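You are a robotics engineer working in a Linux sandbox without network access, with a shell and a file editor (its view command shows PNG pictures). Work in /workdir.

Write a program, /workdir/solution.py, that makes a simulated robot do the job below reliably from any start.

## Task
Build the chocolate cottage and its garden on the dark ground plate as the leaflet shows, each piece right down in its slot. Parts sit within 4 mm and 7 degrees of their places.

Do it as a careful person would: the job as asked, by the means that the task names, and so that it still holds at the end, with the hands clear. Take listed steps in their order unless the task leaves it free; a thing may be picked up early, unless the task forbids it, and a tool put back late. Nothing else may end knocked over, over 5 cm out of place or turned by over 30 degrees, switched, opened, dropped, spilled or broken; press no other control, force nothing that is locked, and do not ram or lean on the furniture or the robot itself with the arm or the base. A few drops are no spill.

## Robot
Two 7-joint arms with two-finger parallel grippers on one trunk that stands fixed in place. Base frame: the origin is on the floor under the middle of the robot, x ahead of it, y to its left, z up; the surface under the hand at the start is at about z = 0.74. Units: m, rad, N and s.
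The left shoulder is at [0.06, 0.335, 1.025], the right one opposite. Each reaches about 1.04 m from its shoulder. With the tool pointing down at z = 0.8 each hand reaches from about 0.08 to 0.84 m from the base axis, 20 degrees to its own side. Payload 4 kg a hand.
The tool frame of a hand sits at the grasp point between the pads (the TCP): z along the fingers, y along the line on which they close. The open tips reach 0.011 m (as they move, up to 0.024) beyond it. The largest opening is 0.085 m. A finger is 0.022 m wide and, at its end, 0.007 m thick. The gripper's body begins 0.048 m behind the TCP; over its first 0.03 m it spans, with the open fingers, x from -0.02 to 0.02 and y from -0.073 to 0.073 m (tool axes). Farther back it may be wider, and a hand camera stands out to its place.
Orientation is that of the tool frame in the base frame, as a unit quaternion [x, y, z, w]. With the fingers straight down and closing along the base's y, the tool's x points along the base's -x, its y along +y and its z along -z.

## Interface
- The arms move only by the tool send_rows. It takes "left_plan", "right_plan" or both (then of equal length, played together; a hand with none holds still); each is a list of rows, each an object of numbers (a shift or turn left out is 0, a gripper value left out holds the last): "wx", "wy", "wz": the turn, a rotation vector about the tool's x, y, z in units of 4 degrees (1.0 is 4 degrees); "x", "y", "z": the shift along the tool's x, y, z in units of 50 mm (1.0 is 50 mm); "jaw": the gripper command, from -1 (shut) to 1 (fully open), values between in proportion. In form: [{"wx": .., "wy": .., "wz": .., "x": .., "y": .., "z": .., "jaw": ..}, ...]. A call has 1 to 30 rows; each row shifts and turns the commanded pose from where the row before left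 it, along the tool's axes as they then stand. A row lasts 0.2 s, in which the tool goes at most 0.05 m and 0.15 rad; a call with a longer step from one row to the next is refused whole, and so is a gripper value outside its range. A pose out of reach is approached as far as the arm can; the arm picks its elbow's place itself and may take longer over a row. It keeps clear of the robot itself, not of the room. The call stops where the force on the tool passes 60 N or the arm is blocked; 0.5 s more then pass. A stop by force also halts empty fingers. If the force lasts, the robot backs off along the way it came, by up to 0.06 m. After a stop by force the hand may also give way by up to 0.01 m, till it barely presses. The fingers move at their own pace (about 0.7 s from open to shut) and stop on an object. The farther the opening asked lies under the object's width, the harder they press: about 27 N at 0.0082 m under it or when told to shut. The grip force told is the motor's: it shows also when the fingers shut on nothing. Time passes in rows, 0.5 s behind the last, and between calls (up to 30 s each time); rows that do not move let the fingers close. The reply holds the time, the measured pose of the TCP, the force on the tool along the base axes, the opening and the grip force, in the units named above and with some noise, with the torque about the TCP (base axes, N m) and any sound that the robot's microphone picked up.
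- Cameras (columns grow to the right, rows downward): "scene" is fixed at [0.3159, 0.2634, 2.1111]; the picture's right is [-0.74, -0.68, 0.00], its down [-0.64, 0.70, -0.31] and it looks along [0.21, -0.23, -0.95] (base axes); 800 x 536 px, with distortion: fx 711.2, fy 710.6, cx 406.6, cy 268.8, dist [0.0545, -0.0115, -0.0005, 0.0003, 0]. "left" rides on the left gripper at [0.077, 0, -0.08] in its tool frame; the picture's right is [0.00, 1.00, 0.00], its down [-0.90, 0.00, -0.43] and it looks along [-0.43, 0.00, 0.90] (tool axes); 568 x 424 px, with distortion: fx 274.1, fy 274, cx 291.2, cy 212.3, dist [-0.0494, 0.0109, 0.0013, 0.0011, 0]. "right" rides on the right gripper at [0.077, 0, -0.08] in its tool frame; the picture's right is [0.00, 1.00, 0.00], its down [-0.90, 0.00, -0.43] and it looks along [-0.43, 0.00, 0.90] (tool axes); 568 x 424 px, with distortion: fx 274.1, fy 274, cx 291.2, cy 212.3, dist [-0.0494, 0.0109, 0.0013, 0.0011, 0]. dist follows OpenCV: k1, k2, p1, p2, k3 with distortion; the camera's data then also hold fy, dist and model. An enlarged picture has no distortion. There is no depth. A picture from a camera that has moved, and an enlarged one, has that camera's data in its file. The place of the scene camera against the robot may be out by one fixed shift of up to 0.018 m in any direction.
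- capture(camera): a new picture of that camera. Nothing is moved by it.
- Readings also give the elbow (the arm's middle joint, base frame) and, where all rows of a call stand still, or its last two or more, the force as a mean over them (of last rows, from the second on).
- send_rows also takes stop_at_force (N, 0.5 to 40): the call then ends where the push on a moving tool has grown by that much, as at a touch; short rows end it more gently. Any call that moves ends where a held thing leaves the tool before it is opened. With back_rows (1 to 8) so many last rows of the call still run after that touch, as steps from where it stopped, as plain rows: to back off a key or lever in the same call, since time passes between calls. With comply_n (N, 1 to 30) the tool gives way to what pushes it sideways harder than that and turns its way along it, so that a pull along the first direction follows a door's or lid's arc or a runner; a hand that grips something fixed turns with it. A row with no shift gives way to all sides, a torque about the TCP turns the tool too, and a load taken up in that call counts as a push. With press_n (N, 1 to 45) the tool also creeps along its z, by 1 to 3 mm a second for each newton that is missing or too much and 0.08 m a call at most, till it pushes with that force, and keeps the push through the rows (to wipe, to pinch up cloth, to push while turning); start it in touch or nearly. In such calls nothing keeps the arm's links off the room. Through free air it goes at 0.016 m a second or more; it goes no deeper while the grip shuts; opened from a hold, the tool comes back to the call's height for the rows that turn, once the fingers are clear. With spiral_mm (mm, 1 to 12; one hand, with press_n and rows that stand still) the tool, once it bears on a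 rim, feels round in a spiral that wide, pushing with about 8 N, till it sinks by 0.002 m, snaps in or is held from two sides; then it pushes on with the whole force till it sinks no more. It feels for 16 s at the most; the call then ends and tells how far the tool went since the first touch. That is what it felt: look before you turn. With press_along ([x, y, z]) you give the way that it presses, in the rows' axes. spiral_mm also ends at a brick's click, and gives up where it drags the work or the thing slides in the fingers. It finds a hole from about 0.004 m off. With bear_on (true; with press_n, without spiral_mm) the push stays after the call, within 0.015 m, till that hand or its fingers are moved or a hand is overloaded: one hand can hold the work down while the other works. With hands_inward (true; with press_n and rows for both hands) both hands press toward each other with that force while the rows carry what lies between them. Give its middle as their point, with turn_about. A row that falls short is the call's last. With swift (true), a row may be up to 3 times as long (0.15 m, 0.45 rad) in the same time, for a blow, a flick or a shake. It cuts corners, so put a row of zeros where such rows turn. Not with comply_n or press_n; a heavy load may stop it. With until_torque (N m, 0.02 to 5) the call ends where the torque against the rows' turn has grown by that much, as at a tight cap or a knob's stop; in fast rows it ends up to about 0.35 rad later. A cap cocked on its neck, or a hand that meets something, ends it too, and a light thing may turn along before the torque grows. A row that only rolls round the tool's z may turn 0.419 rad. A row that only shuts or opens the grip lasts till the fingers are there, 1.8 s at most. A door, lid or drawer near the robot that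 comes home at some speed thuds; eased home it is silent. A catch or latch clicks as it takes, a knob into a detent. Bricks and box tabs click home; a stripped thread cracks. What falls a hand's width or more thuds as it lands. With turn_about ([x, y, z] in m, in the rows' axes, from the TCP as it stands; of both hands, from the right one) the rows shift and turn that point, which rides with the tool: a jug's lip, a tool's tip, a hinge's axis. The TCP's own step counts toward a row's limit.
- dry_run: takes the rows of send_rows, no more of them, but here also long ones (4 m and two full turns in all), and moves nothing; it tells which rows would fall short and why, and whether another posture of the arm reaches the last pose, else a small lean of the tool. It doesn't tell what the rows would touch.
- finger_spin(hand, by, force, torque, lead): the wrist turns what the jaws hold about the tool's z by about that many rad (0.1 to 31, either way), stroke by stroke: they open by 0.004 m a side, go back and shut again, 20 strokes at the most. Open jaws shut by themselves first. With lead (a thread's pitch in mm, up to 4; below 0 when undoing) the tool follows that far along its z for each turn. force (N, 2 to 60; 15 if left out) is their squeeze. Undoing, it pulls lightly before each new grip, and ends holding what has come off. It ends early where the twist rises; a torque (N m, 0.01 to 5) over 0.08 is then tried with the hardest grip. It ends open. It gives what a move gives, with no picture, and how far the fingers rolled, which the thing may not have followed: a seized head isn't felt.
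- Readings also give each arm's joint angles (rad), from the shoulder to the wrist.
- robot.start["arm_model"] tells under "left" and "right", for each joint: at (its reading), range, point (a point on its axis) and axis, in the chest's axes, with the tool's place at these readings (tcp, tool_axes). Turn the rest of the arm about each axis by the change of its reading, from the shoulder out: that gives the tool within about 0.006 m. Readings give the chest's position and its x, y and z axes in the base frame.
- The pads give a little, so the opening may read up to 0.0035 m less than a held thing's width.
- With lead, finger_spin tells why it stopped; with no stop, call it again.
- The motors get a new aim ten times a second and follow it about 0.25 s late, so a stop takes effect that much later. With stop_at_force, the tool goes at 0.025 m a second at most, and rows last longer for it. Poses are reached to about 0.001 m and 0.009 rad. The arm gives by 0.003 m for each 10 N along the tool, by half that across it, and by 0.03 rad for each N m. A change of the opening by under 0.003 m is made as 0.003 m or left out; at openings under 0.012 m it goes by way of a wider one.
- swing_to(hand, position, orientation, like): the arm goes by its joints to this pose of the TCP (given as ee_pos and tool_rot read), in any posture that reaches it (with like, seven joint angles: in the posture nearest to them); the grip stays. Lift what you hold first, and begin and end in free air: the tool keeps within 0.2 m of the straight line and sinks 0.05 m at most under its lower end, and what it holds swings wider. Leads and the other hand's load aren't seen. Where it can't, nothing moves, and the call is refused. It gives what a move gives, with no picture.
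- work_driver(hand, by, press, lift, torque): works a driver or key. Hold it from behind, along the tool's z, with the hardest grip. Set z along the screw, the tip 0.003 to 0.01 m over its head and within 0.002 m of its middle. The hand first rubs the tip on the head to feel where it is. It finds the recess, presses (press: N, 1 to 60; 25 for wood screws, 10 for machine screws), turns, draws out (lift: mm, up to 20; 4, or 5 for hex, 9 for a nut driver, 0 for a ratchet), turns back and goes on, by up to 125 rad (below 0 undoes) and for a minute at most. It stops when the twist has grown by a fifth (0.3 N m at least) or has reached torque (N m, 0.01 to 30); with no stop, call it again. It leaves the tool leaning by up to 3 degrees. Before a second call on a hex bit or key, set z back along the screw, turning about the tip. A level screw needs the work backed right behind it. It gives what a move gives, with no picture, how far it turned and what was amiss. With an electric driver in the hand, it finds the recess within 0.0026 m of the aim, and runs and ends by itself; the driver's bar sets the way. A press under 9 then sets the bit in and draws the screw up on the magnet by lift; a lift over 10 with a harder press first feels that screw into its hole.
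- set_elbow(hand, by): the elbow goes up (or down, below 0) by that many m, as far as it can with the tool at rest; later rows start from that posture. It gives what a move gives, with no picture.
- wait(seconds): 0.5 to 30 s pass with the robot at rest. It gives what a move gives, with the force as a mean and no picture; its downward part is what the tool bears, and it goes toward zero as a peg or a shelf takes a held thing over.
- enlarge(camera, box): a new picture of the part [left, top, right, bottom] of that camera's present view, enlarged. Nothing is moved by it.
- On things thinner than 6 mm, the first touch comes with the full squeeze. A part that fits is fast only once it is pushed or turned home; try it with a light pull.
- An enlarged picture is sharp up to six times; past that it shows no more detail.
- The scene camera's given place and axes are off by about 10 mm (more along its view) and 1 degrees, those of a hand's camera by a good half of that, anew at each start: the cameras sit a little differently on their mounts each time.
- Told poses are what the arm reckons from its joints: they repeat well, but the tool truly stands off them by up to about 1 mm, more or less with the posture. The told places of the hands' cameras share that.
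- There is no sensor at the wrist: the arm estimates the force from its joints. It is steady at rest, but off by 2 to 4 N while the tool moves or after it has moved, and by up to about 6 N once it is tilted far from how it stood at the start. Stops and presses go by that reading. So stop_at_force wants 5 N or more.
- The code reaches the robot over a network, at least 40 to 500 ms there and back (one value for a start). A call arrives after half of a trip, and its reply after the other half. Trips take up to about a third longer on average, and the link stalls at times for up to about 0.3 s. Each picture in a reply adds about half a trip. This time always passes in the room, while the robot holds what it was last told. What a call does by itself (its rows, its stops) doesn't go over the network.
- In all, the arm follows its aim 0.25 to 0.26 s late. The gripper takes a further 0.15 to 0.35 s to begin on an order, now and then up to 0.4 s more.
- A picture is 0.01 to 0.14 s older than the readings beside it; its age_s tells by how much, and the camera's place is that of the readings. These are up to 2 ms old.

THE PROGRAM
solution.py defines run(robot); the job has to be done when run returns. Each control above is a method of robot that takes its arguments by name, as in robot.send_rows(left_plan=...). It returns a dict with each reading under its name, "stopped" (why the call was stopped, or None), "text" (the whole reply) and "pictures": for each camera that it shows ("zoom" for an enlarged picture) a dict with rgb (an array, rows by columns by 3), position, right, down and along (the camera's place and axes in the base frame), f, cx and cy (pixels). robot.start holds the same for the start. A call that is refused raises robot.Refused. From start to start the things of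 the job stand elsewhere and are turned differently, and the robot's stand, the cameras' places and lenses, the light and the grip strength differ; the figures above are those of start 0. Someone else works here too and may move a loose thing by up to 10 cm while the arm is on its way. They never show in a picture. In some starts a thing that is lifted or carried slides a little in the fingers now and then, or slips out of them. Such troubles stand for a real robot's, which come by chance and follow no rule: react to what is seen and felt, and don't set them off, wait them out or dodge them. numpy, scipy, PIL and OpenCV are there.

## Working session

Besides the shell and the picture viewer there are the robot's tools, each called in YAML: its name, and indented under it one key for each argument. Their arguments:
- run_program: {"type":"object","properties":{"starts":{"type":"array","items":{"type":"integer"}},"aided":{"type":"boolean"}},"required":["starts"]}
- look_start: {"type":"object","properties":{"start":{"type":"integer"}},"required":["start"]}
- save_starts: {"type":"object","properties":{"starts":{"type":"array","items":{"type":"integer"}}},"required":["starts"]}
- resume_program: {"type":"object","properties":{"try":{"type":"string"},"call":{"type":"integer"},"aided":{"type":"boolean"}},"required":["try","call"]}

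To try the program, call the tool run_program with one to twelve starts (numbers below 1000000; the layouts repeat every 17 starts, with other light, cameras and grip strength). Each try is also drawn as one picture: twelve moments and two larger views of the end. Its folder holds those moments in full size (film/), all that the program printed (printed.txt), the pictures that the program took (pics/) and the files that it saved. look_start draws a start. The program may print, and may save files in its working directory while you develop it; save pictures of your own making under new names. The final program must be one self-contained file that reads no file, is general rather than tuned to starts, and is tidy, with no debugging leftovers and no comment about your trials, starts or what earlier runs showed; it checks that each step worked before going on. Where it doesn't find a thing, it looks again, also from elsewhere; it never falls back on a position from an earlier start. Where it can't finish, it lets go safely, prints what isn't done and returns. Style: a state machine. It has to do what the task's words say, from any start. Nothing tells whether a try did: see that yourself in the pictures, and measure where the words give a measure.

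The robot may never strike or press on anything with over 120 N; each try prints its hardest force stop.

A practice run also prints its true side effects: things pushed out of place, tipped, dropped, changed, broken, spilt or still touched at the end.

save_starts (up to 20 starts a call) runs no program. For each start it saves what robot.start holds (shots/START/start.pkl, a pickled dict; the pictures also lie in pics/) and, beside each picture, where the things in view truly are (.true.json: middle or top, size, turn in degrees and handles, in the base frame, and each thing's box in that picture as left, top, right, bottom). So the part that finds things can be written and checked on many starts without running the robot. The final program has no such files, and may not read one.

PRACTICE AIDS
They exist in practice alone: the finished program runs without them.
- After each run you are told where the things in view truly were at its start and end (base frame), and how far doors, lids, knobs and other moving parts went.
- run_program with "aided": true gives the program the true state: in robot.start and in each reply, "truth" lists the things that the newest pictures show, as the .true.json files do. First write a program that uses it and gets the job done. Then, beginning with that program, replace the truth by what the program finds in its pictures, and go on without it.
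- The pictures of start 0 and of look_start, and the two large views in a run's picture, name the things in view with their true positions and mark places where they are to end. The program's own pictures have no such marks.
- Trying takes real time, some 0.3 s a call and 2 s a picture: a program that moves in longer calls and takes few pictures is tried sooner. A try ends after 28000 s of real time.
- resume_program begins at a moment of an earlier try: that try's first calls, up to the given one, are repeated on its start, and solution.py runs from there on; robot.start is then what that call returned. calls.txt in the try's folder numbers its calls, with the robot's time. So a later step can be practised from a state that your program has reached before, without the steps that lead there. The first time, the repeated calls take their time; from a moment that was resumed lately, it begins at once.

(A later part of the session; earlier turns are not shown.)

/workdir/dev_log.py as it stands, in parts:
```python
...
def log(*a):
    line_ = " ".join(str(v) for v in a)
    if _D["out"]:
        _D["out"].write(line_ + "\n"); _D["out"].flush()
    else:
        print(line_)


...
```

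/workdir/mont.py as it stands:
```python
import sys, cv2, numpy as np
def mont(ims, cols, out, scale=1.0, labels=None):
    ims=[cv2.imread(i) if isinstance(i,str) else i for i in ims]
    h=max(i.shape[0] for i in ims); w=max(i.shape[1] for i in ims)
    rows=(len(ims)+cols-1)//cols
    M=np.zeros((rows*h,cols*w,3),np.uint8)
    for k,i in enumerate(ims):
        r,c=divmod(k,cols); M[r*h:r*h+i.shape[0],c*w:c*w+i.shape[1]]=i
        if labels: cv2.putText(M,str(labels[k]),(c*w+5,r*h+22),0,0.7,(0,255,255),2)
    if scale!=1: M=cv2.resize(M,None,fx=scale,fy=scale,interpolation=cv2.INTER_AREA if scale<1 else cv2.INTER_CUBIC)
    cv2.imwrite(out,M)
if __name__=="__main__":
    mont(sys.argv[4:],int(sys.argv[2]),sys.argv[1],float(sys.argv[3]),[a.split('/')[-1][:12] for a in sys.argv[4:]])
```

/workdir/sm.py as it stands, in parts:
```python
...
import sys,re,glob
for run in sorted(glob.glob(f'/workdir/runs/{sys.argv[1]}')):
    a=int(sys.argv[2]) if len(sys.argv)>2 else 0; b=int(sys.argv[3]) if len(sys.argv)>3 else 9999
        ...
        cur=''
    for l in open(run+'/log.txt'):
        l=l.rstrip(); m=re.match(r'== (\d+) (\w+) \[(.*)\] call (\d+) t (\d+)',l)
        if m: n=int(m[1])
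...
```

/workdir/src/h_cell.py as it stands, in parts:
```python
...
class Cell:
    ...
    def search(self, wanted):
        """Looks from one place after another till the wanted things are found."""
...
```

run_program:
  starts: [0,1,2,3,4,5]
  aided: true

```text
start 0: the program ran to its end; ended at 643 s after 334 calls; force stops 0; side effects: ct roof1 is still touched; picture: runs/014_start0/film.png
truly, at the start (base frame, m): chocolate ground plate middle [0.722, -0.071, 0.748], turned -95.0 degrees; chocolate gable middle [0.709, 0.341, 0.792], turned -82.0 degrees; chocolate gable middle [0.66, 0.334, 0.792], turned -82.0 degrees; chocolate side wall middle [0.61, 0.327, 0.775], turned -82.0 degrees; chocolate side wall middle [0.561, 0.32, 0.775], turned -82.0 degrees; pink chocolate door middle [0.578, 0.201, 0.77], turned -82.0 degrees; chocolate chimney middle [0.711, 0.22, 0.799], turned -82.0 degrees; toadstool stalk middle [0.642, 0.21, 0.76], turned -82.0 degrees; lower tree half middle [0.662, -0.295, 0.787], turned -98.0 degrees; upper tree half middle [0.65, -0.384, 0.794], turned -98.0 degrees; chocolate fence middle [0.613, -0.288, 0.762], turned -98.0 degrees; chocolate fence middle [0.6, -0.377, 0.762], turned -98.0 degrees; chocolate fence middle [0.563, -0.281, 0.762], turned -98.0 degrees; chocolate roof middle [0.789, -0.274, 0.749], turned -93.0 degrees; chocolate roof middle [0.832, -0.379, 0.749], turned -111.0 degrees; wafer roll middle [0.726, -0.507, 0.745], turned -119.0 degrees
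truly, at the end (base frame, m): chocolate ground plate middle [0.722, -0.071, 0.748], turned -95.0 degrees; chocolate gable middle [0.698, -0.074, 0.796], turned -95.0 degrees; chocolate gable middle [0.789, -0.082, 0.796], turned -95.0 degrees; chocolate side wall middle [0.747, -0.045, 0.779], turned -5.0 degrees; chocolate side wall middle [0.741, -0.113, 0.779], turned -5.0 degrees; pink chocolate door middle [0.687, -0.073, 0.774], turned -95.0 degrees; chocolate chimney middle [0.755, -0.152, 0.803], turned -95.0 degrees; toadstool stalk middle [0.642, 0.21, 0.76], turned -82.0 degrees; lower tree half middle [0.662, -0.295, 0.787], turned -98.0 degrees; upper tree half middle [0.65, -0.384, 0.794], turned -98.0 degrees; chocolate fence middle [0.613, -0.288, 0.762], turned -98.0 degrees; chocolate fence middle [0.6, -0.377, 0.762], turned -98.0 degrees; chocolate fence middle [0.563, -0.281, 0.762], turned -98.0 degrees; chocolate roof middle [0.741, -0.101, 0.824], turned -95.0 degrees; chocolate roof middle [0.569, -0.003, 0.934], turned 0.0 degrees; wafer roll middle [0.726, -0.507, 0.745], turned -119.0 degrees
The back gable is in its place.
The front gable is in its place.
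The right wall is in its place.
The left wall is in its place.
The chimney is in its place.
The door is in its place.
The right roof is in its place.
Setback in HAND_OVER: the hands find no way to meet
Setback in HAND_OVER: the hands find no way to meet
Setback in HAND_OVER: the hands find no way to meet
Setback in HAND_OVER: the hands find no way to meet
END t 642.7 calls 334 pics 108 cpu 93

start 1: the program ran to its end; ended at 845 s after 413 calls; force stops 0; side effects: none; picture: runs/014_start1/film.png
truly, at the start (base frame, m): chocolate ground plate middle [0.705, -0.03, 0.748], turned -64.0 degrees; chocolate gable middle [0.7, 0.329, 0.792], turned -93.0 degrees; chocolate gable middle [0.65, 0.331, 0.792], turned -93.0 degrees; chocolate side wall middle [0.6, 0.334, 0.775], turned -93.0 degrees; chocolate side wall middle [0.55, 0.337, 0.775], turned -93.0 degrees; pink chocolate door middle [0.543, 0.217, 0.77], turned -93.0 degrees; chocolate chimney middle [0.678, 0.21, 0.799], turned -93.0 degrees; toadstool stalk middle [0.608, 0.214, 0.76], turned -93.0 degrees; lower tree half middle [0.677, -0.336, 0.787], turned -97.0 degrees; upper tree half middle [0.665, -0.426, 0.794], turned -97.0 degrees; chocolate fence middle [0.627, -0.33, 0.762], turned -97.0 degrees; chocolate fence middle [0.616, -0.419, 0.762], turned -97.0 degrees; chocolate fence middle [0.578, -0.324, 0.762], turned -97.0 degrees; chocolate roof middle [0.83, -0.28, 0.749], turned -86.0 degrees; chocolate roof middle [0.87, -0.384, 0.749], turned -97.0 degrees; wafer roll middle [0.785, -0.482, 0.745], turned -90.0 degrees
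truly, at the end (base frame, m): chocolate ground plate middle [0.705, -0.03, 0.748], turned -64.0 degrees; chocolate gable middle [0.686, -0.045, 0.796], turned 115.0 degrees; chocolate gable middle [0.769, -0.006, 0.796], turned -64.0 degrees; chocolate side wall middle [0.742, -0.056, 0.779], turned 25.0 degrees; chocolate side wall middle [0.713, 0.005, 0.779], turned 26.0 degrees; pink chocolate door middle [0.676, -0.05, 0.774], turned -64.0 degrees; chocolate chimney middle [0.775, -0.083, 0.803], turned -154.0 degrees; toadstool stalk middle [0.608, 0.213, 0.76], turned -93.0 degrees; lower tree half middle [0.677, -0.336, 0.787], turned -97.0 degrees; upper tree half middle [0.665, -0.426, 0.794], turned -97.0 degrees; chocolate fence middle [0.627, -0.33, 0.762], turned -97.0 degrees; chocolate fence middle [0.616, -0.419, 0.762], turned -97.0 degrees; chocolate fence middle [0.578, -0.324, 0.762], turned -97.0 degrees; chocolate roof middle [0.736, -0.046, 0.824], turned -65.0 degrees; chocolate roof middle [0.718, -0.004, 0.823], turned 115.0 degrees; wafer roll middle [0.785, -0.482, 0.745], turned -90.0 degrees
The back gable is in its place.
The front gable is in its place.
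The right wall is in its place.
The left wall is in its place.
The chimney is in its place.
The door is in its place.
The right roof is in its place.
The left roof is in its place.
The chimney top is in its place.
Setback in PICK: the jaws closed to 9.2 mm on the wafer roll
Setback in PICK: the jaws closed to 7.1 mm on the wafer roll
Setback in LOCATE: the wafer roll is not where it was
Setback in LOCATE: the wafer roll is not where it was
END t 844.5 calls 413 pics 135 cpu 110

start 2: the program ran to its end; ended at 629 s after 301 calls; force stops 0; side effects: ct roof1 is still touched; picture: runs/014_start2/film.png
truly, at the start (base frame, m): chocolate ground plate middle [0.699, -0.049, 0.748], turned -85.0 degrees; chocolate gable middle [0.697, 0.32, 0.792], turned -81.0 degrees; chocolate gable middle [0.647, 0.311, 0.792], turned -81.0 degrees; chocolate side wall middle [0.598, 0.303, 0.775], turned -81.0 degrees; chocolate side wall middle [0.549, 0.295, 0.775], turned -81.0 degrees; pink chocolate door middle [0.568, 0.177, 0.77], turned -81.0 degrees; chocolate chimney middle [0.701, 0.199, 0.799], turned -81.0 degrees; toadstool stalk middle [0.632, 0.187, 0.76], turned -81.0 degrees; lower tree half middle [0.656, -0.302, 0.787], turned -96.0 degrees; upper tree half middle [0.646, -0.392, 0.794], turned -96.0 degrees; chocolate fence middle [0.606, -0.297, 0.762], turned -96.0 degrees; chocolate fence middle [0.597, -0.386, 0.762], turned -96.0 degrees; chocolate fence middle [0.557, -0.291, 0.762], turned -96.0 degrees; chocolate roof middle [0.777, -0.248, 0.749], turned -102.0 degrees; chocolate roof middle [0.891, -0.366, 0.749], turned -114.0 degrees; wafer roll middle [0.695, -0.487, 0.745], turned -55.0 degrees
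truly, at the end (base frame, m): chocolate ground plate middle [0.699, -0.049, 0.748], turned -85.0 degrees; chocolate gable middle [0.675, -0.056, 0.796], turned -85.0 degrees; chocolate gable middle [0.767, -0.048, 0.796], turned -85.0 degrees; chocolate side wall middle [0.718, -0.018, 0.779], turned 5.0 degrees; chocolate side wall middle [0.724, -0.085, 0.779], turned 5.0 degrees; pink chocolate door middle [0.665, -0.056, 0.774], turned -85.0 degrees; chocolate chimney middle [0.745, -0.122, 0.803], turned -85.0 degrees; toadstool stalk middle [0.632, 0.187, 0.76], turned -81.0 degrees; lower tree half middle [0.656, -0.302, 0.787], turned -96.0 degrees; upper tree half middle [0.646, -0.392, 0.794], turned -96.0 degrees; chocolate fence middle [0.606, -0.297, 0.762], turned -96.0 degrees; chocolate fence middle [0.597, -0.386, 0.762], turned -96.0 degrees; chocolate fence middle [0.557, -0.291, 0.762], turned -96.0 degrees; chocolate roof middle [0.722, -0.074, 0.824], turned -85.0 degrees; chocolate roof middle [0.575, 0.01, 0.926], turned 0.0 degrees; wafer roll middle [0.695, -0.487, 0.745], turned -55.0 degrees
The back gable is in its place.
The front gable is in its place.
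Setback in CARRY: the side wall slipped out of the left hand
The right wall is in its place.
The left wall is in its place.
The chimney is in its place.
The door is in its place.
The right roof is in its place.
Setback in HAND_OVER: the hands find no way to meet
Setback in HAND_OVER: the hands find no way to meet
Setback in HAND_OVER: the hands find no way to meet
Setback in HAND_OVER: the hands find no way to meet
END t 629.2 calls 301 pics 98 cpu 81

start 3: the program ran to its end; ended at 626 s after 331 calls; force stops 0; side effects: ct roof1 is still touched; picture: runs/014_start3/film.png
truly, at the start (base frame, m): chocolate ground plate middle [0.733, -0.051, 0.748], turned -79.0 degrees; chocolate gable middle [0.687, 0.321, 0.792], turned -86.0 degrees; chocolate gable middle [0.637, 0.318, 0.792], turned -86.0 degrees; chocolate side wall middle [0.587, 0.314, 0.775], turned -86.0 degrees; chocolate side wall middle [0.537, 0.31, 0.775], turned -86.0 degrees; pink chocolate door middle [0.546, 0.191, 0.77], turned -86.0 degrees; chocolate chimney middle [0.681, 0.201, 0.799], turned -86.0 degrees; toadstool stalk middle [0.611, 0.195, 0.76], turned -86.0 degrees; lower tree half middle [0.65, -0.273, 0.787], turned -81.0 degrees; upper tree half middle [0.665, -0.362, 0.794], turned -81.0 degrees; chocolate fence middle [0.601, -0.281, 0.762], turned -81.0 degrees; chocolate fence middle [0.616, -0.37, 0.762], turned -81.0 degrees; chocolate fence middle [0.552, -0.289, 0.762], turned -81.0 degrees; chocolate roof middle [0.778, -0.278, 0.749], turned -100.0 degrees; chocolate roof middle [0.792, -0.383, 0.749], turned -92.0 degrees; wafer roll middle [0.692, -0.506, 0.745], turned -71.0 degrees
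truly, at the end (base frame, m): chocolate ground plate middle [0.733, -0.051, 0.748], turned -79.0 degrees; chocolate gable middle [0.711, -0.061, 0.796], turned -78.0 degrees; chocolate gable middle [0.801, -0.043, 0.796], turned -78.0 degrees; chocolate side wall middle [0.749, -0.019, 0.779], turned 11.0 degrees; chocolate side wall middle [0.762, -0.085, 0.779], turned 11.0 degrees; pink chocolate door middle [0.7, -0.063, 0.774], turned -79.0 degrees; chocolate chimney middle [0.788, -0.119, 0.803], turned -79.0 degrees; toadstool stalk middle [0.611, 0.195, 0.76], turned -86.0 degrees; lower tree half middle [0.65, -0.273, 0.787], turned -81.0 degrees; upper tree half middle [0.665, -0.362, 0.794], turned -81.0 degrees; chocolate fence middle [0.601, -0.281, 0.762], turned -81.0 degrees; chocolate fence middle [0.616, -0.37, 0.762], turned -81.0 degrees; chocolate fence middle [0.552, -0.289, 0.762], turned -81.0 degrees; chocolate roof middle [0.76, -0.074, 0.824], turned -79.0 degrees; chocolate roof middle [0.566, 0.013, 0.936], turned 0.0 degrees; wafer roll middle [0.692, -0.506, 0.745], turned -71.0 degrees
The back gable is in its place.
The front gable is in its place.
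The right wall is in its place.
The left wall is in its place.
The chimney is in its place.
The door is in its place.
The right roof is in its place.
Setback in HAND_OVER: the hands find no way to meet
Setback in HAND_OVER: the hands find no way to meet
Setback in HAND_OVER: the hands find no way to meet
Setback in HAND_OVER: the hands find no way to meet
END t 625.7 calls 331 pics 115 cpu 82

start 4: the program ran to its end; ended at 1223 s after 733 calls; force stops 0; side effects: none; picture: runs/014_start4/film.png
truly, at the start (base frame, m): chocolate ground plate middle [0.707, -0.018, 0.748], turned -100.0 degrees; chocolate gable middle [0.702, 0.328, 0.792], turned -88.0 degrees; chocolate gable middle [0.652, 0.326, 0.792], turned -88.0 degrees; chocolate side wall middle [0.602, 0.325, 0.775], turned -88.0 degrees; chocolate side wall middle [0.552, 0.323, 0.775], turned -88.0 degrees; pink chocolate door middle [0.556, 0.203, 0.77], turned -88.0 degrees; chocolate chimney middle [0.691, 0.208, 0.799], turned -88.0 degrees; toadstool stalk middle [0.621, 0.205, 0.76], turned -88.0 degrees; lower tree half middle [0.664, -0.238, 0.787], turned -89.0 degrees; upper tree half middle [0.667, -0.328, 0.794], turned -89.0 degrees; chocolate fence middle [0.614, -0.239, 0.762], turned -89.0 degrees; chocolate fence middle [0.617, -0.329, 0.762], turned -89.0 degrees; chocolate fence middle [0.564, -0.24, 0.762], turned -89.0 degrees; chocolate roof middle [0.774, -0.231, 0.749], turned -102.0 degrees; chocolate roof middle [0.789, -0.371, 0.749], turned -67.0 degrees; wafer roll middle [0.757, -0.486, 0.745], turned -68.0 degrees
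truly, at the end (base frame, m): chocolate ground plate middle [0.708, -0.018, 0.748], turned -99.0 degrees; chocolate gable middle [0.683, -0.019, 0.796], turned -99.0 degrees; chocolate gable middle [0.773, -0.034, 0.796], turned -100.0 degrees; chocolate side wall middle [0.734, 0.007, 0.779], turned -9.0 degrees; chocolate chimney middle [0.734, -0.101, 0.803], turned -99.0 degrees; toadstool stalk middle [0.621, 0.205, 0.76], turned -88.0 degrees; lower tree half middle [0.664, -0.238, 0.787], turned -89.0 degrees; upper tree half middle [0.667, -0.328, 0.794], turned -89.0 degrees; chocolate fence middle [0.614, -0.239, 0.762], turned -89.0 degrees; chocolate fence middle [0.617, -0.329, 0.762], turned -89.0 degrees; chocolate fence middle [0.564, -0.24, 0.762], turned -89.0 degrees; chocolate roof middle [0.724, -0.049, 0.824], turned -99.0 degrees; chocolate roof middle [0.731, -0.004, 0.823], turned 81.0 degrees; wafer roll middle [0.757, -0.485, 0.745], turned -68.0 degrees; toadstool hat middle [0.818, 0.21, 0.749], turned -112.0 degrees; small slotted board middle [0.615, -0.279, 0.746], turned -89.0 degrees
The back gable is in its place.
The front gable is in its place.
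The right wall is in its place.
The left wall is in its place.
Setback in INSERT: the chimney does not go in
Setback in INSERT: the chimney does not go in
Setback in INSERT: the chimney does not go in
The chimney is in its place.
The door is in its place.
The right roof is in its place.
The left roof is in its place.
The chimney top is in its place.
Setback in PICK: the jaws closed to 8.2 mm on the wafer roll
Setback in PICK: the jaws closed to 9.2 mm on the wafer roll
Setback in PICK: the jaws closed to 9.2 mm on the wafer roll
Setback in PICK: the jaws closed to 9.2 mm on the wafer roll
END t 1222.8 calls 733 pics 326 cpu 342

start 5: the program ran to its end; ended at 623 s after 397 calls; force stops 0; side effects: ct roof0 is still touched; picture: runs/014_start5/film.png
truly, at the start (base frame, m): chocolate ground plate middle [0.666, -0.038, 0.748], turned -105.0 degrees; chocolate gable middle [0.723, 0.361, 0.792], turned -75.0 degrees; chocolate gable middle [0.675, 0.347, 0.792], turned -75.0 degrees; chocolate side wall middle [0.627, 0.334, 0.775], turned -75.0 degrees; chocolate side wall middle [0.579, 0.321, 0.775], turned -75.0 degrees; pink chocolate door middle [0.611, 0.205, 0.77], turned -75.0 degrees; chocolate chimney middle [0.741, 0.241, 0.799], turned -75.0 degrees; toadstool stalk middle [0.673, 0.222, 0.76], turned -75.0 degrees; lower tree half middle [0.664, -0.259, 0.787], turned -84.0 degrees; upper tree half middle [0.673, -0.349, 0.794], turned -84.0 degrees; chocolate fence middle [0.614, -0.264, 0.762], turned -84.0 degrees; chocolate fence middle [0.623, -0.354, 0.762], turned -84.0 degrees; chocolate fence middle [0.564, -0.269, 0.762], turned -84.0 degrees; chocolate roof middle [0.783, -0.277, 0.749], turned -99.0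 degrees; chocolate roof middle [0.778, -0.392, 0.749], turned -94.0 degrees; wafer roll middle [0.736, -0.488, 0.745], turned -104.0 degrees
truly, at the end (base frame, m): chocolate ground plate middle [0.666, -0.038, 0.748], turned -105.0 degrees; chocolate gable middle [0.641, -0.037, 0.796], turned -105.0 degrees; chocolate gable middle [0.73, -0.06, 0.796], turned -105.0 degrees; chocolate side wall middle [0.695, -0.016, 0.779], turned -15.0 degrees; chocolate side wall middle [0.677, -0.081, 0.779], turned -15.0 degrees; pink chocolate door middle [0.632, -0.034, 0.774], turned -105.0 degrees; chocolate chimney middle [0.685, -0.122, 0.803], turned -105.0 degrees; toadstool stalk middle [0.673, 0.222, 0.76], turned -75.0 degrees; lower tree half middle [0.664, -0.259, 0.787], turned -84.0 degrees; upper tree half middle [0.673, -0.349, 0.794], turned -84.0 degrees; chocolate fence middle [0.614, -0.264, 0.762], turned -84.0 degrees; chocolate fence middle [0.623, -0.354, 0.762], turned -84.0 degrees; chocolate fence middle [0.564, -0.269, 0.762], turned -84.0 degrees; chocolate roof middle [0.358, -0.42, 0.991], turned 115.0 degrees; chocolate roof middle [0.68, -0.07, 0.824], turned -105.0 degrees; wafer roll middle [0.736, -0.488, 0.745], turned -104.0 degrees
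The back gable is in its place.
The front gable is in its place.
The right wall is in its place.
The left wall is in its place.
The chimney is in its place.
The door is in its place.
The right roof is in its place.
Setback in HAND_OVER: the right arm finds no free way
Setback in HAND_OVER: the right arm finds no free way
Setback in HAND_OVER: the right arm finds no free way
Setback in HAND_OVER: the right arm finds no free way
END t 622.6 calls 366 pics 122 cpu 88
```

```bash
cd /workdir; cat /tmp/plan.txt; python3 sm.py '014*' | grep -E "^#|!!|roof|top|wafer|chimney" | cut -c1-420
```

```text
0 back gabl:4.7lr front gab:1.7l right wal:2.0l left wall:1.2l chimney:2.0l door:2.2l right roo:1.1r left roof:7.5rl chimney t:1.6l wafer rol:2.5r toadstool:1.7r lower tre:1.8r toadstool:3.7l upper tre:2.3r middle fe:1.1r left fenc:0.7r right fen:0.4r
1 back gabl:0.9l front gab:1.2l right wal:3.0l left wall:1.5l chimney:1.2l door:2.8l right roo:1.5r left roof:7.6rl chimney t:1.3l wafer rol:2.4r toadstool:2.2r(12s) lower tre:3.9rl toadstool:4.1r upper tre:2.0r middle fe:1.3r left fenc:0.8r right fen:0.8r
2 back gabl:1.8l front gab:0.8l right wal:1.7l left wall:1.2l chimney:2.2l door:2.0l right roo:1.1r left roof:7.4rl chimney t:1.7l wafer rol:2.4r toadstool:1.9r lower tre:2.2r toadstool:3.7l upper tre:2.2r middle fe:1.1r left fenc:0.7r right fen:0.5r
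3 back gabl:2.0l front gab:1.0l right wal:2.5l left wall:1.4l chimney:2.3r door:2.7r right roo:1.1r left roof:8.6rl chimney t:1.9r wafer rol:2.4r toadstool:2.0r(11s) lower tre:2.5l toadstool:4.4l upper tre:2.4r middle fe:1.0r left fenc:0.9r right fen:0.7r
4 back gabl:3.8lr(13s) front gab:1.6l right wal:1.2l left wall:1.0l chimney:1.3l door:1.6l right roo:1.4r left roof:8.1rl chimney t:1.7l wafer rol:2.7r toadstool:2.0l(10s) lower tre:1.5r toadstool:3.2r upper tre:2.8r middle fe:1.4r left fenc:1.0r right fen:0.5r
5 back gabl:3.5lr front gab:1.0l right wal:1.2l left wall:0.8l chimney:1.2l door:1.6l right roo:1.9r left roof:8.1rl chimney t:1.6l wafer rol:1.6r toadstool:1.7l lower tre:0.9r toadstool:3.0r upper tre:2.7r middle fe:1.2r left fenc:0.7r right fen:0.5r
6 back gabl:3.7lr(18s) front gab:1.4l right wal:1.5l left wall:1.1l chimney:1.9l door:1.9l right roo:1.1r left roof:7.5rl chimney t:1.3l wafer rol:2.6r toadstool:2.0r lower tre:1.3r toadstool:3.9l upper tre:2.3r middle fe:1.0r left fenc:0.9r right fen:0.5r
7 back gabl:1.9l front gab:0.8l right wal:1.4l left wall:1.0l chimney:1.9r door:1.8l right roo:1.2r left roof:9.0rl chimney t:2.4l wafer rol:2.4r toadstool:1.3r lower tre:1.2r toadstool:3.5l upper tre:2.2r middle fe:1.1r left fenc:0.9r right fen:0.5r
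8 back gabl:1.3l front gab:1.4l right wal:1.9l left wall:1.2l chimney:2.1r door:2.0l right roo:1.1r left roof:8.4rl chimney t:1.6l wafer rol:1.6r toadstool:1.8r lower tre:2.0r toadstool:3.9r upper tre:2.2r middle fe:1.0r left fenc:0.8r right fen:0.5r
9 back gabl:1.2l front gab:0.8l right wal:2.3l left wall:1.3l chimney:1.6l door:2.2l right roo:1.1r left roof:7.6rl chimney t:1.4l wafer rol:2.2r toadstool:1.9r lower tre:3.5rl toadstool:3.9l upper tre:2.1r middle fe:1.1r left fenc:0.8r right fen:0.5r
10 back gabl:2.4l front gab:0.9l right wal:1.4l left wall:1.2l chimney:2.1l door:1.9l right roo:1.1r left roof:8.5rl chimney t:2.5l wafer rol:3.9r toadstool:1.9r lower tre:0.9r toadstool:3.6l upper tre:2.2r middle fe:1.0r left fenc:0.8r right fen:0.5r
11 back gabl:3.7lr front gab:2.0l right wal:1.2l left wall:0.9l chimney:1.3l door:1.7l right roo:1.4r left roof:8.2rl chimney t:1.4l wafer rol:1.5r toadstool:1.8r(10s) lower tre:0.8r toadstool:3.1r upper tre:2.5r middle fe:1.1r left fenc:0.7r right fen:0.5r
12 back gabl:3.6l(11s) front gab:2.1l right wal:1.3l left wall:0.9l chimney:1.3l door:1.7l right roo:1.3r left roof:7.4rl chimney t:1.7l wafer rol:1.6r toadstool:1.8r(11s) lower tre:1.2r toadstool:3.7l upper tre:2.6r middle fe:1.2r left fenc:0.8r right fen:0.5r
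13 back gabl:3.9r(22s) front gab:2.3l right wal:1.6l left wall:1.2l chimney:1.7r door:1.9l right roo:1.2r left roof:7.6rl chimney t:1.5l wafer rol:2.0r toadstool:1.9r lower tre:1.4r toadstool:3.3r upper tre:2.3r middle fe:1.1r left fenc:0.7r right fen:0.4r
14 back gabl:2.4l front gab:1.1l right wal:1.6l left wall:1.2l chimney:2.1l door:2.0l right roo:1.1r left roof:8.5rl chimney t:2.5l wafer rol:3.4r toadstool:1.6r lower tre:1.7r toadstool:4.0l upper tre:2.2r middle fe:1.1r left fenc:0.7r right fen:0.5r
15 back gabl:3.8lr front gab:1.5l right wal:1.5l left wall:1.1l chimney:1.9l door:1.9l right roo:1.2r left roof:8.3rl chimney t:1.7l wafer rol:2.5r toadstool:1.4r lower tre:1.4r toadstool:3.2r upper tre:2.4r middle fe:1.2r left fenc:0.7r right fen:0.5r
16 back gabl:3.8lr(13s) front gab:2.0l right wal:1.2l left wall:1.1l chimney:1.4l door:1.7l right roo:1.3r left roof:7.7rl chimney t:1.7l wafer rol:2.6r toadstool:1.9r lower tre:1.4r toadstool:3.8l upper tre:2.6r middle fe:1.3r left fenc:0.9r right fen:0.5r
# 014_start0
41 chimney t413: 2.0 l w20 45 0 72 -> l w20 45 0 116 4.5 | 118/1.2 A 12/1.3 11/1.0 11/0.5 I 1/0.2 SEAT[ 0.07 0.2 0.16 -0.12 0.17 -0.12]
57 right roof t544: 1.1 r w57 15 0 111 -> r w57 42 35 72 0.9 | 73/1.4 A 17/0.5 I 1/0.8 SEAT[-0.18 -0.18 0.02 -0.03 0.09 -0.03]
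65 left roof t606: 7.6 r w57 45 0 70 -> l w57 42 0 72 1.2 | !!68 SETBACK the hands find no way to meet 69RECOVER
70 left roof t639: 6.4 r - -> l w57 42 0 72 0.1 | !!71 SETBACK the hands find no way to meet 72RECOVER
73 left roof t640: 6.4 r - -> l w57 42 0 72 0.1 | !!74 SETBACK the hands find no way to meet 75RECOVER
76 left roof t642: 6.4 r - -> l w57 42 0 72 0.1 | !!77 SETBACK the hands find no way to meet 78RECOVER
# 014_start1
38 chimney t389: 1.2 l w20 45 0 72 -> l w20 45 0 116 6.4 | 118/1.1 A 11/0.6 I 1/0.7 SEAT[-0.04 -0.05 -0.06 -0.03 -0.04 -0.2 ]
54 right roof t513: 1.5 r w57 15 0 70 -> r w57 42 35 72 1.3 | 73/1.3 A 17/1.0 I 0/1.1 SEAT[-0.33 -0.45 0.14 0.09 0. -0.09]
62 left roof t572: 7.9 r w57 45 0 70 -> l w57 42 35 72 1.3 | 75/1.6 A 16/1.0 I 0/1.0 SEAT[ 0.22 -0.39 -0.01 0.04 -0.04 -0.05]
71 chimney top t660: 1.3 l w17 45 0 70 -> l w17 45 0 40 4.7 | 40/2.1 A 14/0.2 I 1/0.5 1/0.4 A 9/0.8 13/0.2 I 1/0.4 1/0.4 SEAT[-0.05 -0.17 0.39 -0.02 -0.05 0. ]
81 wafer roll t738: 2.5 r w11 15 0 70 -> r w11 15 0 40 2.2 | !!83 SETBACK the jaws closed to 9.2 mm on the wafer roll 84RECOVER
85 wafer roll t763: 2.5 r w11 15 0 70 -> r w11 15 0 40 1.8 | !!87 SETBACK the jaws closed to 7.1 mm on the wafer roll 88RECOVER
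89 wafer roll t783: 2.5 r w11 15 0 70 -> r w11 15 0 40 1.8 | !!90 SETBACK the wafer roll is not where it was 91RECOVER
92 wafer roll t787: 93SURVEY
94 wafer roll t834: 2.5 r w11 15 0 70 -> r w11 15 0 40 1.7 | !!95 SETBACK the wafer roll is not where it was 96RECOVER
# 014_start2
18 right wall t205: 1.7 l w8 30 0 83 -> l w8 30 0 116 4.4 |* !!21 SETBACK the side wall slipped out of the left hand 22RECOVER
45 chimney t401: 2.2 l w20 45 0 72 -> l w20 45 0 116 4.0 | 117/0.5 A 12/0.9 11/0.5 I 1/0.9 SEAT[-0.22 0.02 0.24 -0.03 0.14 -0.02]
61 right roof t525: 1.2 r w57 15 0 70 -> r w57 42 35 72 1.1 | 73/1.8 A 17/1.0 I 0/1.4 SEAT[-0.23 -0.51 0.06 -0.01 -0.03 0.06]
69 left roof t583: 7.4 r w57 60 0 70 -> l w57 40 0 72 2.3 | !!72 SETBACK the hands find no way to meet 73RECOVER
74 left roof t624: 5.4 r - -> l w57 40 0 72 0.5 | !!75 SETBACK the hands find no way to meet 76RECOVER
77 left roof t626: 5.4 r - -> l w57 40 0 72 0.5 | !!78 SETBACK the hands find no way to meet 79RECOVER
80 left roof t628: 5.4 r - -> l w57 40 0 72 0.5 | !!81 SETBACK the hands find no way to meet 82RECOVER
# 014_start3
42 chimney t406: 2.3 r w20 45 0 72 -> r w20 45 0 116 8.6 | 118/2.7 A 11/0.7 I 1/0.6 SEAT[-0.11 0.07 0.06 -0.01 0.03 -0.06]
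58 right roof t540: 1.1 r w57 15 0 111 -> r w57 42 35 72 1.0 | 73/1.4 A 16/0.2 I 1/0.3 SEAT[-0.23 -0.05 0.11 -0.04 0.06 0.06]
66 left roof t588: 8.9 r w57 15 0 125 -> l w57 67 35 72 0.7 | !!69 SETBACK the hands find no way to meet 70RECOVER
71 left roof t622: 8.3 r - -> l w57 67 35 72 0.1 | !!72 SETBACK the hands find no way to meet 73RECOVER
74 left roof t623: 8.3 r - -> l w57 67 35 72 0.1 | !!75 SETBACK the hands find no way to meet 76RECOVER
77 left roof t624: 8.3 r - -> l w57 67 35 72 0.1 | !!78 SETBACK the hands find no way to meet 79RECOVER
# 014_start4
39 chimney t406: 1.3 l w20 30 0 72 -> l w20 30 0 116 3.9 | 118/2.2 A 12/0.4 I 1/0.2 1/0.3 A 6/0.6 11/0.8 I 1/0.1 1/0.3 A 6/0.3 11/0.9 11/0.8 I 1/0.7 1/0.8 A 6/0.4 11/0.3 I* 8/0.4 A 12/0.5 I* 1/1.0 1/1.1 A 8/0.7 11/1.3 12/0.8 I 1/0.9 1/0.9 A 7/0.4 11/0.3 I 1/0.6 1/0.8 A 6/0.7 12/0.9 I* 8/0.8 A 12/1.1 12/0.1 I 1/1.0 1/1.0 A 5/1.5 12/1.4 12/0.8 I* 10/1.0 A 11/0.2 I 1/0.6 1/0.4 !!64 SETBACK the chimney does not go in 65R
66 chimney t647: 1.1 l - -> l w20 30 0 116 0.0 | 117/2.8 A 11/0.2 I* 11/0.9 A 11/1.3 12/0.2 I* 11/0.3 A I* 11/0.4 A 11/0.6 I* 11/0.7 A 11/1.1 12/0.9 I* 11/0.7 A 11/0.4 I* 11/0.6 A 11/0.4 I* 11/0.8 A 11/1.2 11/0.1 I* 11/0.6 A 11/0.8 11/0.3 I* 11/0.2 A 11/1.3 11/0.7 I 2/1.6 A 7/3.4 12/4.4 11/0.5 I* 10/0.9 !!89 SETBACK the chimney does not go in 90RECOVER
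91 chimney t754: 1.1 l - -> l w20 32 0 116 0.1 | 117/2.0 A 12/1.0 12/0.5 I* 10/0.8 A 11/0.3 I* 10/0.1 A I* 10/0.1 A 11/0.8 11/0.3 I* 10/0.6 A 11/0.2 I* 10/0.2 A 12/0.8 11/0.8 I* 10/0.9 A 11/0.9 12/0.8 I* 10/0.7 A 12/0.7 I* 10/0.8 A 11/0.6 I* 10/0.5 A 10/1.9 12/1.2 11/0.6 I* 8/1.0 A 12/1.6 12/0.7 I* 10/0.9 !!114 SETBACK the chimney does not go in 115RECOVER
116 chimney t859: 1.1 l - -> l w20 32 0 116 0.1 | 117/5.6 A 12/0.5 I 1/0.5 1/0.6 SEAT[ 0.33 0.06 0.1 -0.02 0.02 0.02]
130 right roof t936: 1.4 r w57 15 0 111 -> r w57 42 35 72 0.9 | 73/3.0 A 17/0.4 I 1/0.3 SEAT[-0.21 -0.17 0.12 -0.03 -0. 0.09]
138 left roof t992: 8.1 r w57 15 0 70 -> l w57 67 35 72 1.3 | 74/2.3 A 16/0.4 I 1/1.3 SEAT[-0.04 0.73 0.29 0.04 -0.18 0.19]
147 chimney top t1085: 1.5 l w17 45 0 70 -> l w17 45 0 40 1.3 | 41/1.0 A 14/0.5 I 1/0.7 SEAT[-0.42 -0.07 0.39 -0. -0.09 -0. ]
155 wafer roll t1136: 2.8 r w11 15 0 70 -> r w11 15 0 40 2.4 | !!157 SETBACK the jaws closed to 8.2 mm on the wafer roll 158RECOVER
159 wafer roll t1164: 2.8 r w11 15 0 70 -> r w11 15 0 40 1.9 | !!161 SETBACK the jaws closed to 9.2 mm on the wafer roll 162RECOVER
163 wafer roll t1187: 2.8 r w11 15 0 70 -> r w11 15 0 40 2.1 | !!165 SETBACK the jaws closed to 9.2 mm on the wafer roll 166RECOVER
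167 wafer roll t1204: 2.8 r w11 15 0 70 -> r w11 15 0 40 2.0 | !!169 SETBACK the jaws closed to 9.2 mm on the wafer roll 170RECOVER
# 014_start5
41 chimney t384: 1.2 l w20 30 0 72 -> l w20 30 0 116 3.0 | 118/0.4 A 11/1.0 12/0.4 I 1/0.3 1/0.3 A 6/0.2 12/0.1 I 1/0.3 SEAT[ 0.18 0.23 0.33 -0.08 -0.03 -0.19]
59 right roof t502: 1.9 r w57 15 0 125 -> r w57 42 35 73 1.5 | 74/2.5 A 17/0.4 I 1/0.5 SEAT[-0.15 -0.08 0.18 -0.13 -0.39 0.14]
67 left roof t562: 9.0 r w57 15 0 111 -> l w57 67 35 73 1.4 | !!70 REFUSED swing_to was refused: it found no way there; nothing moved !!70 REFUSED swing_to was refused: it found no way there; nothing moved !!70 REFUSED swing_to was refused: it found no way there; nothing moved !!70 REFUSED swing_to was refused: it found no way there; nothing moved !!70 REFUSED swing_to was refused: it found no way there; nothing move
72 left roof t605: 7.4 r - -> l w57 67 35 73 0.1 | !!73 REFUSED swing_to was refused: it found no way there; nothing moved !!73 REFUSED swing_to was refused: it found no way there; nothing moved !!73 REFUSED swing_to was refused: it found no way there; nothing moved !!73 REFUSED swing_to was refused: it found no way there; nothing moved !!73 REFUSED swing_to was refused: it found no way there; nothing moved !!73 REFU
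75 left roof t611: 7.4 r - -> l w57 67 35 73 0.1 | !!76 REFUSED swing_to was refused: it found no way there; nothing moved !!76 REFUSED swing_to was refused: it found no way there; nothing moved !!76 REFUSED swing_to was refused: it found no way there; nothing moved !!76 REFUSED swing_to was refused: it found no way there; nothing moved !!76 REFUSED swing_to was refused: it found no way there; nothing moved !!76 REFU
78 left roof t617: 7.4 r - -> l w57 67 35 73 0.1 | !!79 REFUSED swing_to was refused: it found no way there; nothing moved !!79 REFUSED swing_to was refused: it found no way there; nothing moved !!79 REFUSED swing_to was refused: it found no way there; nothing moved !!79 REFUSED swing_to was refused: it found no way there; nothing moved !!79 REFUSED swing_to was refused: it found no way there; nothing moved !!79 REFU
```

```bash
cd /workdir; ls -l --time-style=full-iso runs/014*/log.txt | awk '{print $7,$9}'; cat > lg.py <<'E'
"""lg.py RUN from to [regex to drop]: raw log lines of these states"""
import sys,re,glob
run=glob.glob(f'/workdir/runs/{sys.argv[1]}')[0]; a,b=int(sys.argv[2]),int(sys.argv[3]); drop=sys.argv[4] if len(sys.argv)>4 else 'agree'; n=0
for l in open(run+'/log.txt'):
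    m=re.match(r'== (\d+)',l); n=int(m[1]) if m else n
    if a<=n<=b and not re.search(drop,l): print(re.sub(r'\s+',' ',l.replace('send_ ','').replace('the force on the tool changed by as much as was asked; the commanded pose now lies',''))[:230])
E
python3 lg.py 014_start2 19 28; python3 lg.py 014_start1 82 90 XXX
```

```text
04:42:42.153365453 runs/014_start0/log.txt
04:48:07.552927065 runs/014_start1/log.txt
04:40:48.576848631 runs/014_start2/log.txt
04:41:26.298062604 runs/014_start3/log.txt
05:05:58.846133001 runs/014_start4/log.txt
04:42:41.912679084 runs/014_start5/log.txt
== 19 LOCATE [right wall] call 102 t 205 cpu 25 
 103 swing l n0 [543.7 319.6 939.3] F [0. 0. 1.] open 85.1 0.1 t 214 dq 0.11 
 AT side wall [547.8 294.4 775.9] yaw -80.5 tilt 0.0 
 TRUE chocolate side wall [549. 295. 775.] -81.0 0 
== 20 PICK [right wall] call 104 t 214 cpu 25 
 105 l n1 jaw [544.1 319.4 939.1] F [0. 0. 1.] open 19.6 0.0 t 216 
 106 l n2 [547.1 297. 899.6] F [ 2. 0. -2.] open 19.6 0.1 t 217 
 107 l n21 [547. 297.5 817. ] F [ 1. 0. -1.] open 19.6 0.0 t 222 
 108 l n1 jaw [547.1 297.7 817.3] F [ 1. -0. -1.] open 8.1 20.6 t 223 
 109 l n4 [546.7 298.1 837.4] F [-1. 1. -0.] open 8.1 19.5 t 225 
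 110 l n3 [546.7 297.1 900. ] F [ 0. -0. 1.] open 8.1 19.7 t 226 
== 21 CARRY [right wall] call 110 t 226 cpu 25 
 111 swing r n0 [ 399.8 -400.3 1020.3] F [ 0. 0. -0.] open 85.1 0.1 t 230 dq 0.01 
 112 l n4 [ 496.5 300.9 1003.6] F [ 1. 3. -2.] open 8.1 19.8 t 232 
 113 swing l n0 [678.1 5.3 987.5] F [ 2. -1. 1.] open 0.0 16.5 t 239 STOP stopped (left hand): the held thing left the tool; the commanded pose is now the measured one heard: thud dq 0.31 
 SETBACK the side wall slipped out of the left hand 
== 22 RECOVER [right wall] call 113 t 239 cpu 25 
== 23 CHOOSE [right wall] call 113 t 239 cpu 25 
== 24 SURVEY [right wall] call 113 t 239 cpu 25 
 114 l n1 jaw [679.3 8. 987.2] F [3. 1. 1.] open 84.7 0.1 t 241 
 115 swing l n0 [601.4 71.7 971. ] F [1. 1. 0.] open 85.1 0.0 t 250 dq 0.04 
 ground plate [697.6 -48.7 748.9] yaw -84.8 tilt 0.0 
 house rack [630.9 252.6 746.4] yaw -80.5 tilt 0.0 
 garden rack [ 600.8 -336.5 746.4] yaw -96.2 tilt 0.0 
 roof [ 776.6 -247.6 749.2] yaw -101.9 tilt 0.0 
 roof [ 891.3 -366.1 749.2] yaw -114.2 tilt 0.0 
 wafer roll [ 695.5 -487.8 745.9] yaw 124.9 tilt 90.0 
 toadstool hat [844.9 217.5 750. ] yaw -0.9 tilt 0.0 
 chimney top [925.9 277.4 749.5] yaw 0.1 tilt 0.0 
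 side wall [680.6 19.4 788.9] yaw -7.1 tilt 0.0 
 level 0.7404113606768424 [-7.88 -0.11 -4.21 -0.1 -0.5 -0.03] [-3.6 -3.57 10.26 -0.23 -0.19 0.34] 
== 25 CHOOSE [right wall] call 117 t 250 cpu 26 
 PLAN 1.3 right w8 tilt 15 back 0 rise 107 -> right w8 tilt 15 back 0 rise 116 cpu 3.0 
== 26 LOCATE [right wall] call 117 t 250 cpu 29 
 118 swing l n0 [ 399.6 400.3 1020.4] F [ 1. 1. -2.] open 85.1 0.0 t 257 dq 0.01 
 119 swing r n0 [657.3 22.3 983.5] F [-1. 1. 0.] open 85.1 0.1 t 268 dq 0.09 
 AT side wall [680.8 19.2 788.9] yaw -7.7 tilt 0.0 
 TRUE chocolate side wall [682. 20. 788.] -7.0 0 
== 27 PICK [right wall] call 120 t 268 cpu 29 
 121 r n1 jaw [657.4 22. 983.5] F [-2. 2. 1.] open 19.6 0.0 t 270 
 122 r n2 [668.9 20.9 939.7] F [-1. 2. 0.] open 19.6 0.0 t 271 
 123 r n28 [669.3 20.5 833.2] F [ 0. 2. -0.] open 19.6 0.1 t 278 
 124 r n1 jaw [669.3 20.8 833.5] F [-0. 1. -0.] open 8.1 19.9 t 279 
 125 r n4 [669.6 20.9 854. ] F [ 0. 2. -1.] open 8.1 20.1 t 281 
 126 r n3 [668.8 20.5 939.2] F [-0. 2. -0.] open 8.1 19.6 t 282 
== 28 CARRY [right wall] call 126 t 282 cpu 29 
 127 r n4 [711.5 -86.3 940.1] F [0. 2. 0.] open 8.1 20.1 t 284 
 128 swing l n0 [706.6 60.9 917.3] F [2. 1. 1.] open 85.1 0.1 t 295 dq 0.01 
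 MEASURE h 115.7 stray 1.38 off [ 0.52 -0.86 115.68 -0.16 -0.06 0.6 ] inhand [-0.28 -0.85 0.5 -0.01 0.16 -0.51] plate [697.89 -49.1 -84.87] 
== 82 LOCATE [wafer roll] call 365 t 738 cpu 103 
 366 swing r n0 [ 733.9 -482.4 893.6] F [0. 0. 2.] open 85.3 0.1 t 749 dq 0.01 
 367 r n1 [ 734.3 -482.7 882. ] F [-0. -1. 1.] open 85.3 0.0 t 750 
 agree wafer roll 0.99 n86 pic123 
 AT wafer roll [ 785.6 -481.9 746. ] yaw 90.4 tilt 90.0 
 TRUE wafer roll [ 785. -482. 745.] -90.0 90 
== 83 PICK [wafer roll] call 368 t 750 cpu 103 
 369 r n1 jaw [ 734.2 -482.2 882.1] F [-1. -1. 1.] open 22.8 0.1 t 752 
 370 r n2 [ 746.1 -482.1 838.8] F [0. 1. 1.] open 22.8 0.1 t 753 
 371 r n18 [ 744.5 -482.5 768.4] F [1. 0. 3.] open 22.8 0.0 t 757 
 372 r n1 [ 745.5 -481.9 768.4] F [ 1. -1. 2.] open 22.8 0.1 t 758 
 373 r n1 jaw [ 745.4 -481.9 768.2] F [ 1. -1. 2.] open 9.2 4.1 t 759 
 374 r n1 jaw [ 745.4 -482. 768.2] F [ 1. -1. 2.] open 22.8 0.0 t 761 
 SETBACK the jaws closed to 9.2 mm on the wafer roll 
== 84 RECOVER [wafer roll] call 374 t 761 cpu 103 
 375 r n4 [ 745.9 -482.3 789. ] F [ 2. -1. -1.] open 22.8 0.1 t 762 
 376 r n2 [ 745.4 -482.1 838. ] F [-0. 0. 1.] open 22.8 0.1 t 763 
== 85 CHOOSE [wafer roll] call 376 t 763 cpu 103 
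 PLAN 2.5 right w11 tilt 15 back 0 rise 70 -> right w11 tilt 15 back 0 rise 40 cpu 1.8 
== 86 LOCATE [wafer roll] call 376 t 763 cpu 105 
 377 r n1 jaw [ 745.6 -482.4 838.2] F [ 1. -0. 2.] open 85.3 0.0 t 767 
 378 r n2 [ 733.7 -482. 882.6] F [ 0. -0. -0.] open 85.3 0.1 t 768 
 agree wafer roll 0.99 n88 pic124 
 AT wafer roll [ 785.9 -482.1 746. ] yaw 90.2 tilt 90.0 
 TRUE wafer roll [ 785. -482. 745.] -90.0 90 
== 87 PICK [wafer roll] call 379 t 768 cpu 105 
 380 r n1 jaw [ 733.8 -481.9 882.1] F [ 0. 0. -1.] open 22.8 0.0 t 770 
 381 r n2 [ 746.4 -481.4 838.4] F [ 1. -1. 1.] open 22.8 0.0 t 771 
 382 r n18 [ 746.2 -483.5 768.7] F [ 2. -1. 2.] open 22.8 0.0 t 776 
 383 r n1 [ 746.3 -483.6 769.2] F [ 2. -1. 2.] open 22.8 0.1 t 776 
 384 r n1 [ 745.9 -481.5 768. ] F [ 1. -0. 1.] open 22.8 0.0 t 777 
 385 r n1 jaw [ 746.1 -481.5 769. ] F [ 0. -0. 2.] open 7.1 9.2 t 779 
 386 r n1 jaw [ 746.1 -481.4 767.7] F [-0. -0. -0.] open 22.8 0.0 t 780 
 SETBACK the jaws closed to 7.1 mm on the wafer roll 
== 88 RECOVER [wafer roll] call 386 t 780 cpu 105 
 387 r n4 [ 746. -481.4 788.4] F [ 0. -1. -1.] open 22.8 0.2 t 782 
 388 r n2 [ 746. -481.5 838.2] F [ 0. -1. -0.] open 22.8 0.0 t 783 
== 89 CHOOSE [wafer roll] call 388 t 783 cpu 105 
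 PLAN 2.5 right w11 tilt 15 back 0 rise 70 -> right w11 tilt 15 back 0 rise 40 cpu 1.8 
== 90 LOCATE [wafer roll] call 388 t 783 cpu 106 
 389 r n1 jaw [ 746.1 -481.6 838.2] F [ 0. -0. 0.] open 85.3 0.2 t 786 
 390 r n2 [ 734.3 -482.5 882.5] F [ 0. -0. -0.] open 85.3 0.1 t 787 
 agree wafer roll 0.57 n88 pic125 
 SETBACK the wafer roll is not where it was 
```

```bash
cd /workdir; python3 replay.py 014_start1 86 1 >/dev/null; cp v/o0.png /tmp/a.png;  python3 replay.py 014_start1 90 1 >/dev/null; cp v/o0.png /tmp/b.png; python3 replay.py 014_start1 95 1 | tail -3; python3 - <<'E'
import cv2
from mont import mont
mont([cv2.imread(f)[:, :568] for f in ('/tmp/a.png','/tmp/b.png','v/o0.png')],3,'v/m.png')
E
python3 lg.py 014_start0 67 68;  python3 lg.py 014_start5 69 70 | head -20
```

```text
  SETBACK the wafer roll is not where it was
ENDED Setback('the wafer roll is not where it was')
1 overlays
== 67 PICK [left roof] call 321 t 619 cpu 93 
 322 r n1 jaw [ 778.9 -359. 865.6] F [-0. 0. -1.] open 69.3 0.1 t 621 
 323 r n2 [ 807.9 -371.1 834.8] F [-2. 2. 0.] open 69.3 0.2 t 622 
 324 r n19 [ 807.9 -371.2 763.6] F [-1. 1. 3.] open 69.3 0.0 t 626 
 325 r n1 [ 807.4 -371.2 763.5] F [-1. -0. 1.] open 69.3 0.0 t 627 
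 326 r n1 jaw [ 807.5 -371.1 763.8] F [-1. -0. 1.] open 57.3 22.6 t 628 
 327 r n4 [ 807.4 -370.9 783.3] F [-1. 0. -2.] open 57.3 22.0 t 630 
 328 r n2 [ 807. -370.9 833.2] F [ 1. 1. -2.] open 57.3 21.7 t 631 
== 68 HAND_OVER [left roof] call 328 t 631 cpu 93 
 329 r n5 [ 756.8 -367.7 950.5] F [-0. -0. -2.] open 57.3 22.0 t 633 
 330 r n3 [ 706.2 -366.1 1000.9] F [-1. 1. -1.] open 57.3 21.7 t 634 
 331 swing r n0 [558.8 -24.2 951.8] F [-1. 1. -2.] open 57.3 23.0 t 639 dq 0.05 
 SETBACK the hands find no way to meet 
== 69 PICK [left roof] call 333 t 574 cpu 86 
 334 r n1 jaw [ 720.5 -265.9 920.6] F [0. 1. 1.] open 69.3 0.3 t 575 
 335 r n2 [ 731.6 -268.3 876.4] F [0. 2. 2.] open 69.3 0.0 t 576 
 336 r n28 [ 732.6 -268.8 765.9] F [-0. 0. 1.] open 69.3 0.1 t 583 
 337 r n1 [ 732.2 -269.2 766. ] F [1. 0. 1.] open 69.3 0.2 t 583 
 338 r n1 [ 731. -268.1 765.4] F [ 1. -0. 1.] open 69.3 0.0 t 584 
 339 r n1 jaw [ 731. -268.9 764.9] F [ 2. -0. 0.] open 57.3 28.7 t 585 
 340 r n4 [ 731. -268.5 785.2] F [ 0. 0. -1.] open 57.3 28.0 t 587 
 341 r n4 [ 730.6 -268.4 876. ] F [ 0. 2. -0.] open 57.3 28.3 t 588 
== 70 HAND_OVER [left roof] call 341 t 588 cpu 86 
 342 r n6 [ 620.5 -279.5 1010.2] F [ 1. 0. -1.] open 57.3 28.2 t 590 
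 REFUSED swing_to was refused: it found no way there; nothing moved 
 343 swing r n0 [ 399.4 -400. 1019.6] F [ 1. 1. -0.] open 57.3 28.3 t 594 dq 0.02 
 REFUSED swing_to was refused: it found no way there; nothing moved 
 344 swing r n0 [ 400. -399.8 1019.9] F [0. 0. 1.] open 57.3 28.5 t 597 dq 0.03 
 REFUSED swing_to was refused: it found no way there; nothing moved 
 345 swing l n0 [ 400.1 400.6 1020.2] F [-1. -1. 1.] open 85.3 0.0 t 601 dq 0.08 
 REFUSED swing_to was refused: it found no way there; nothing moved 
 346 swing r n0 [ 399.7 -399.5 1019.9] F [0. 0. 0.] open 57.3 28.6 t 603 dq 0.04 
 REFUSED swing_to was refused: it found no way there; nothing moved 
```

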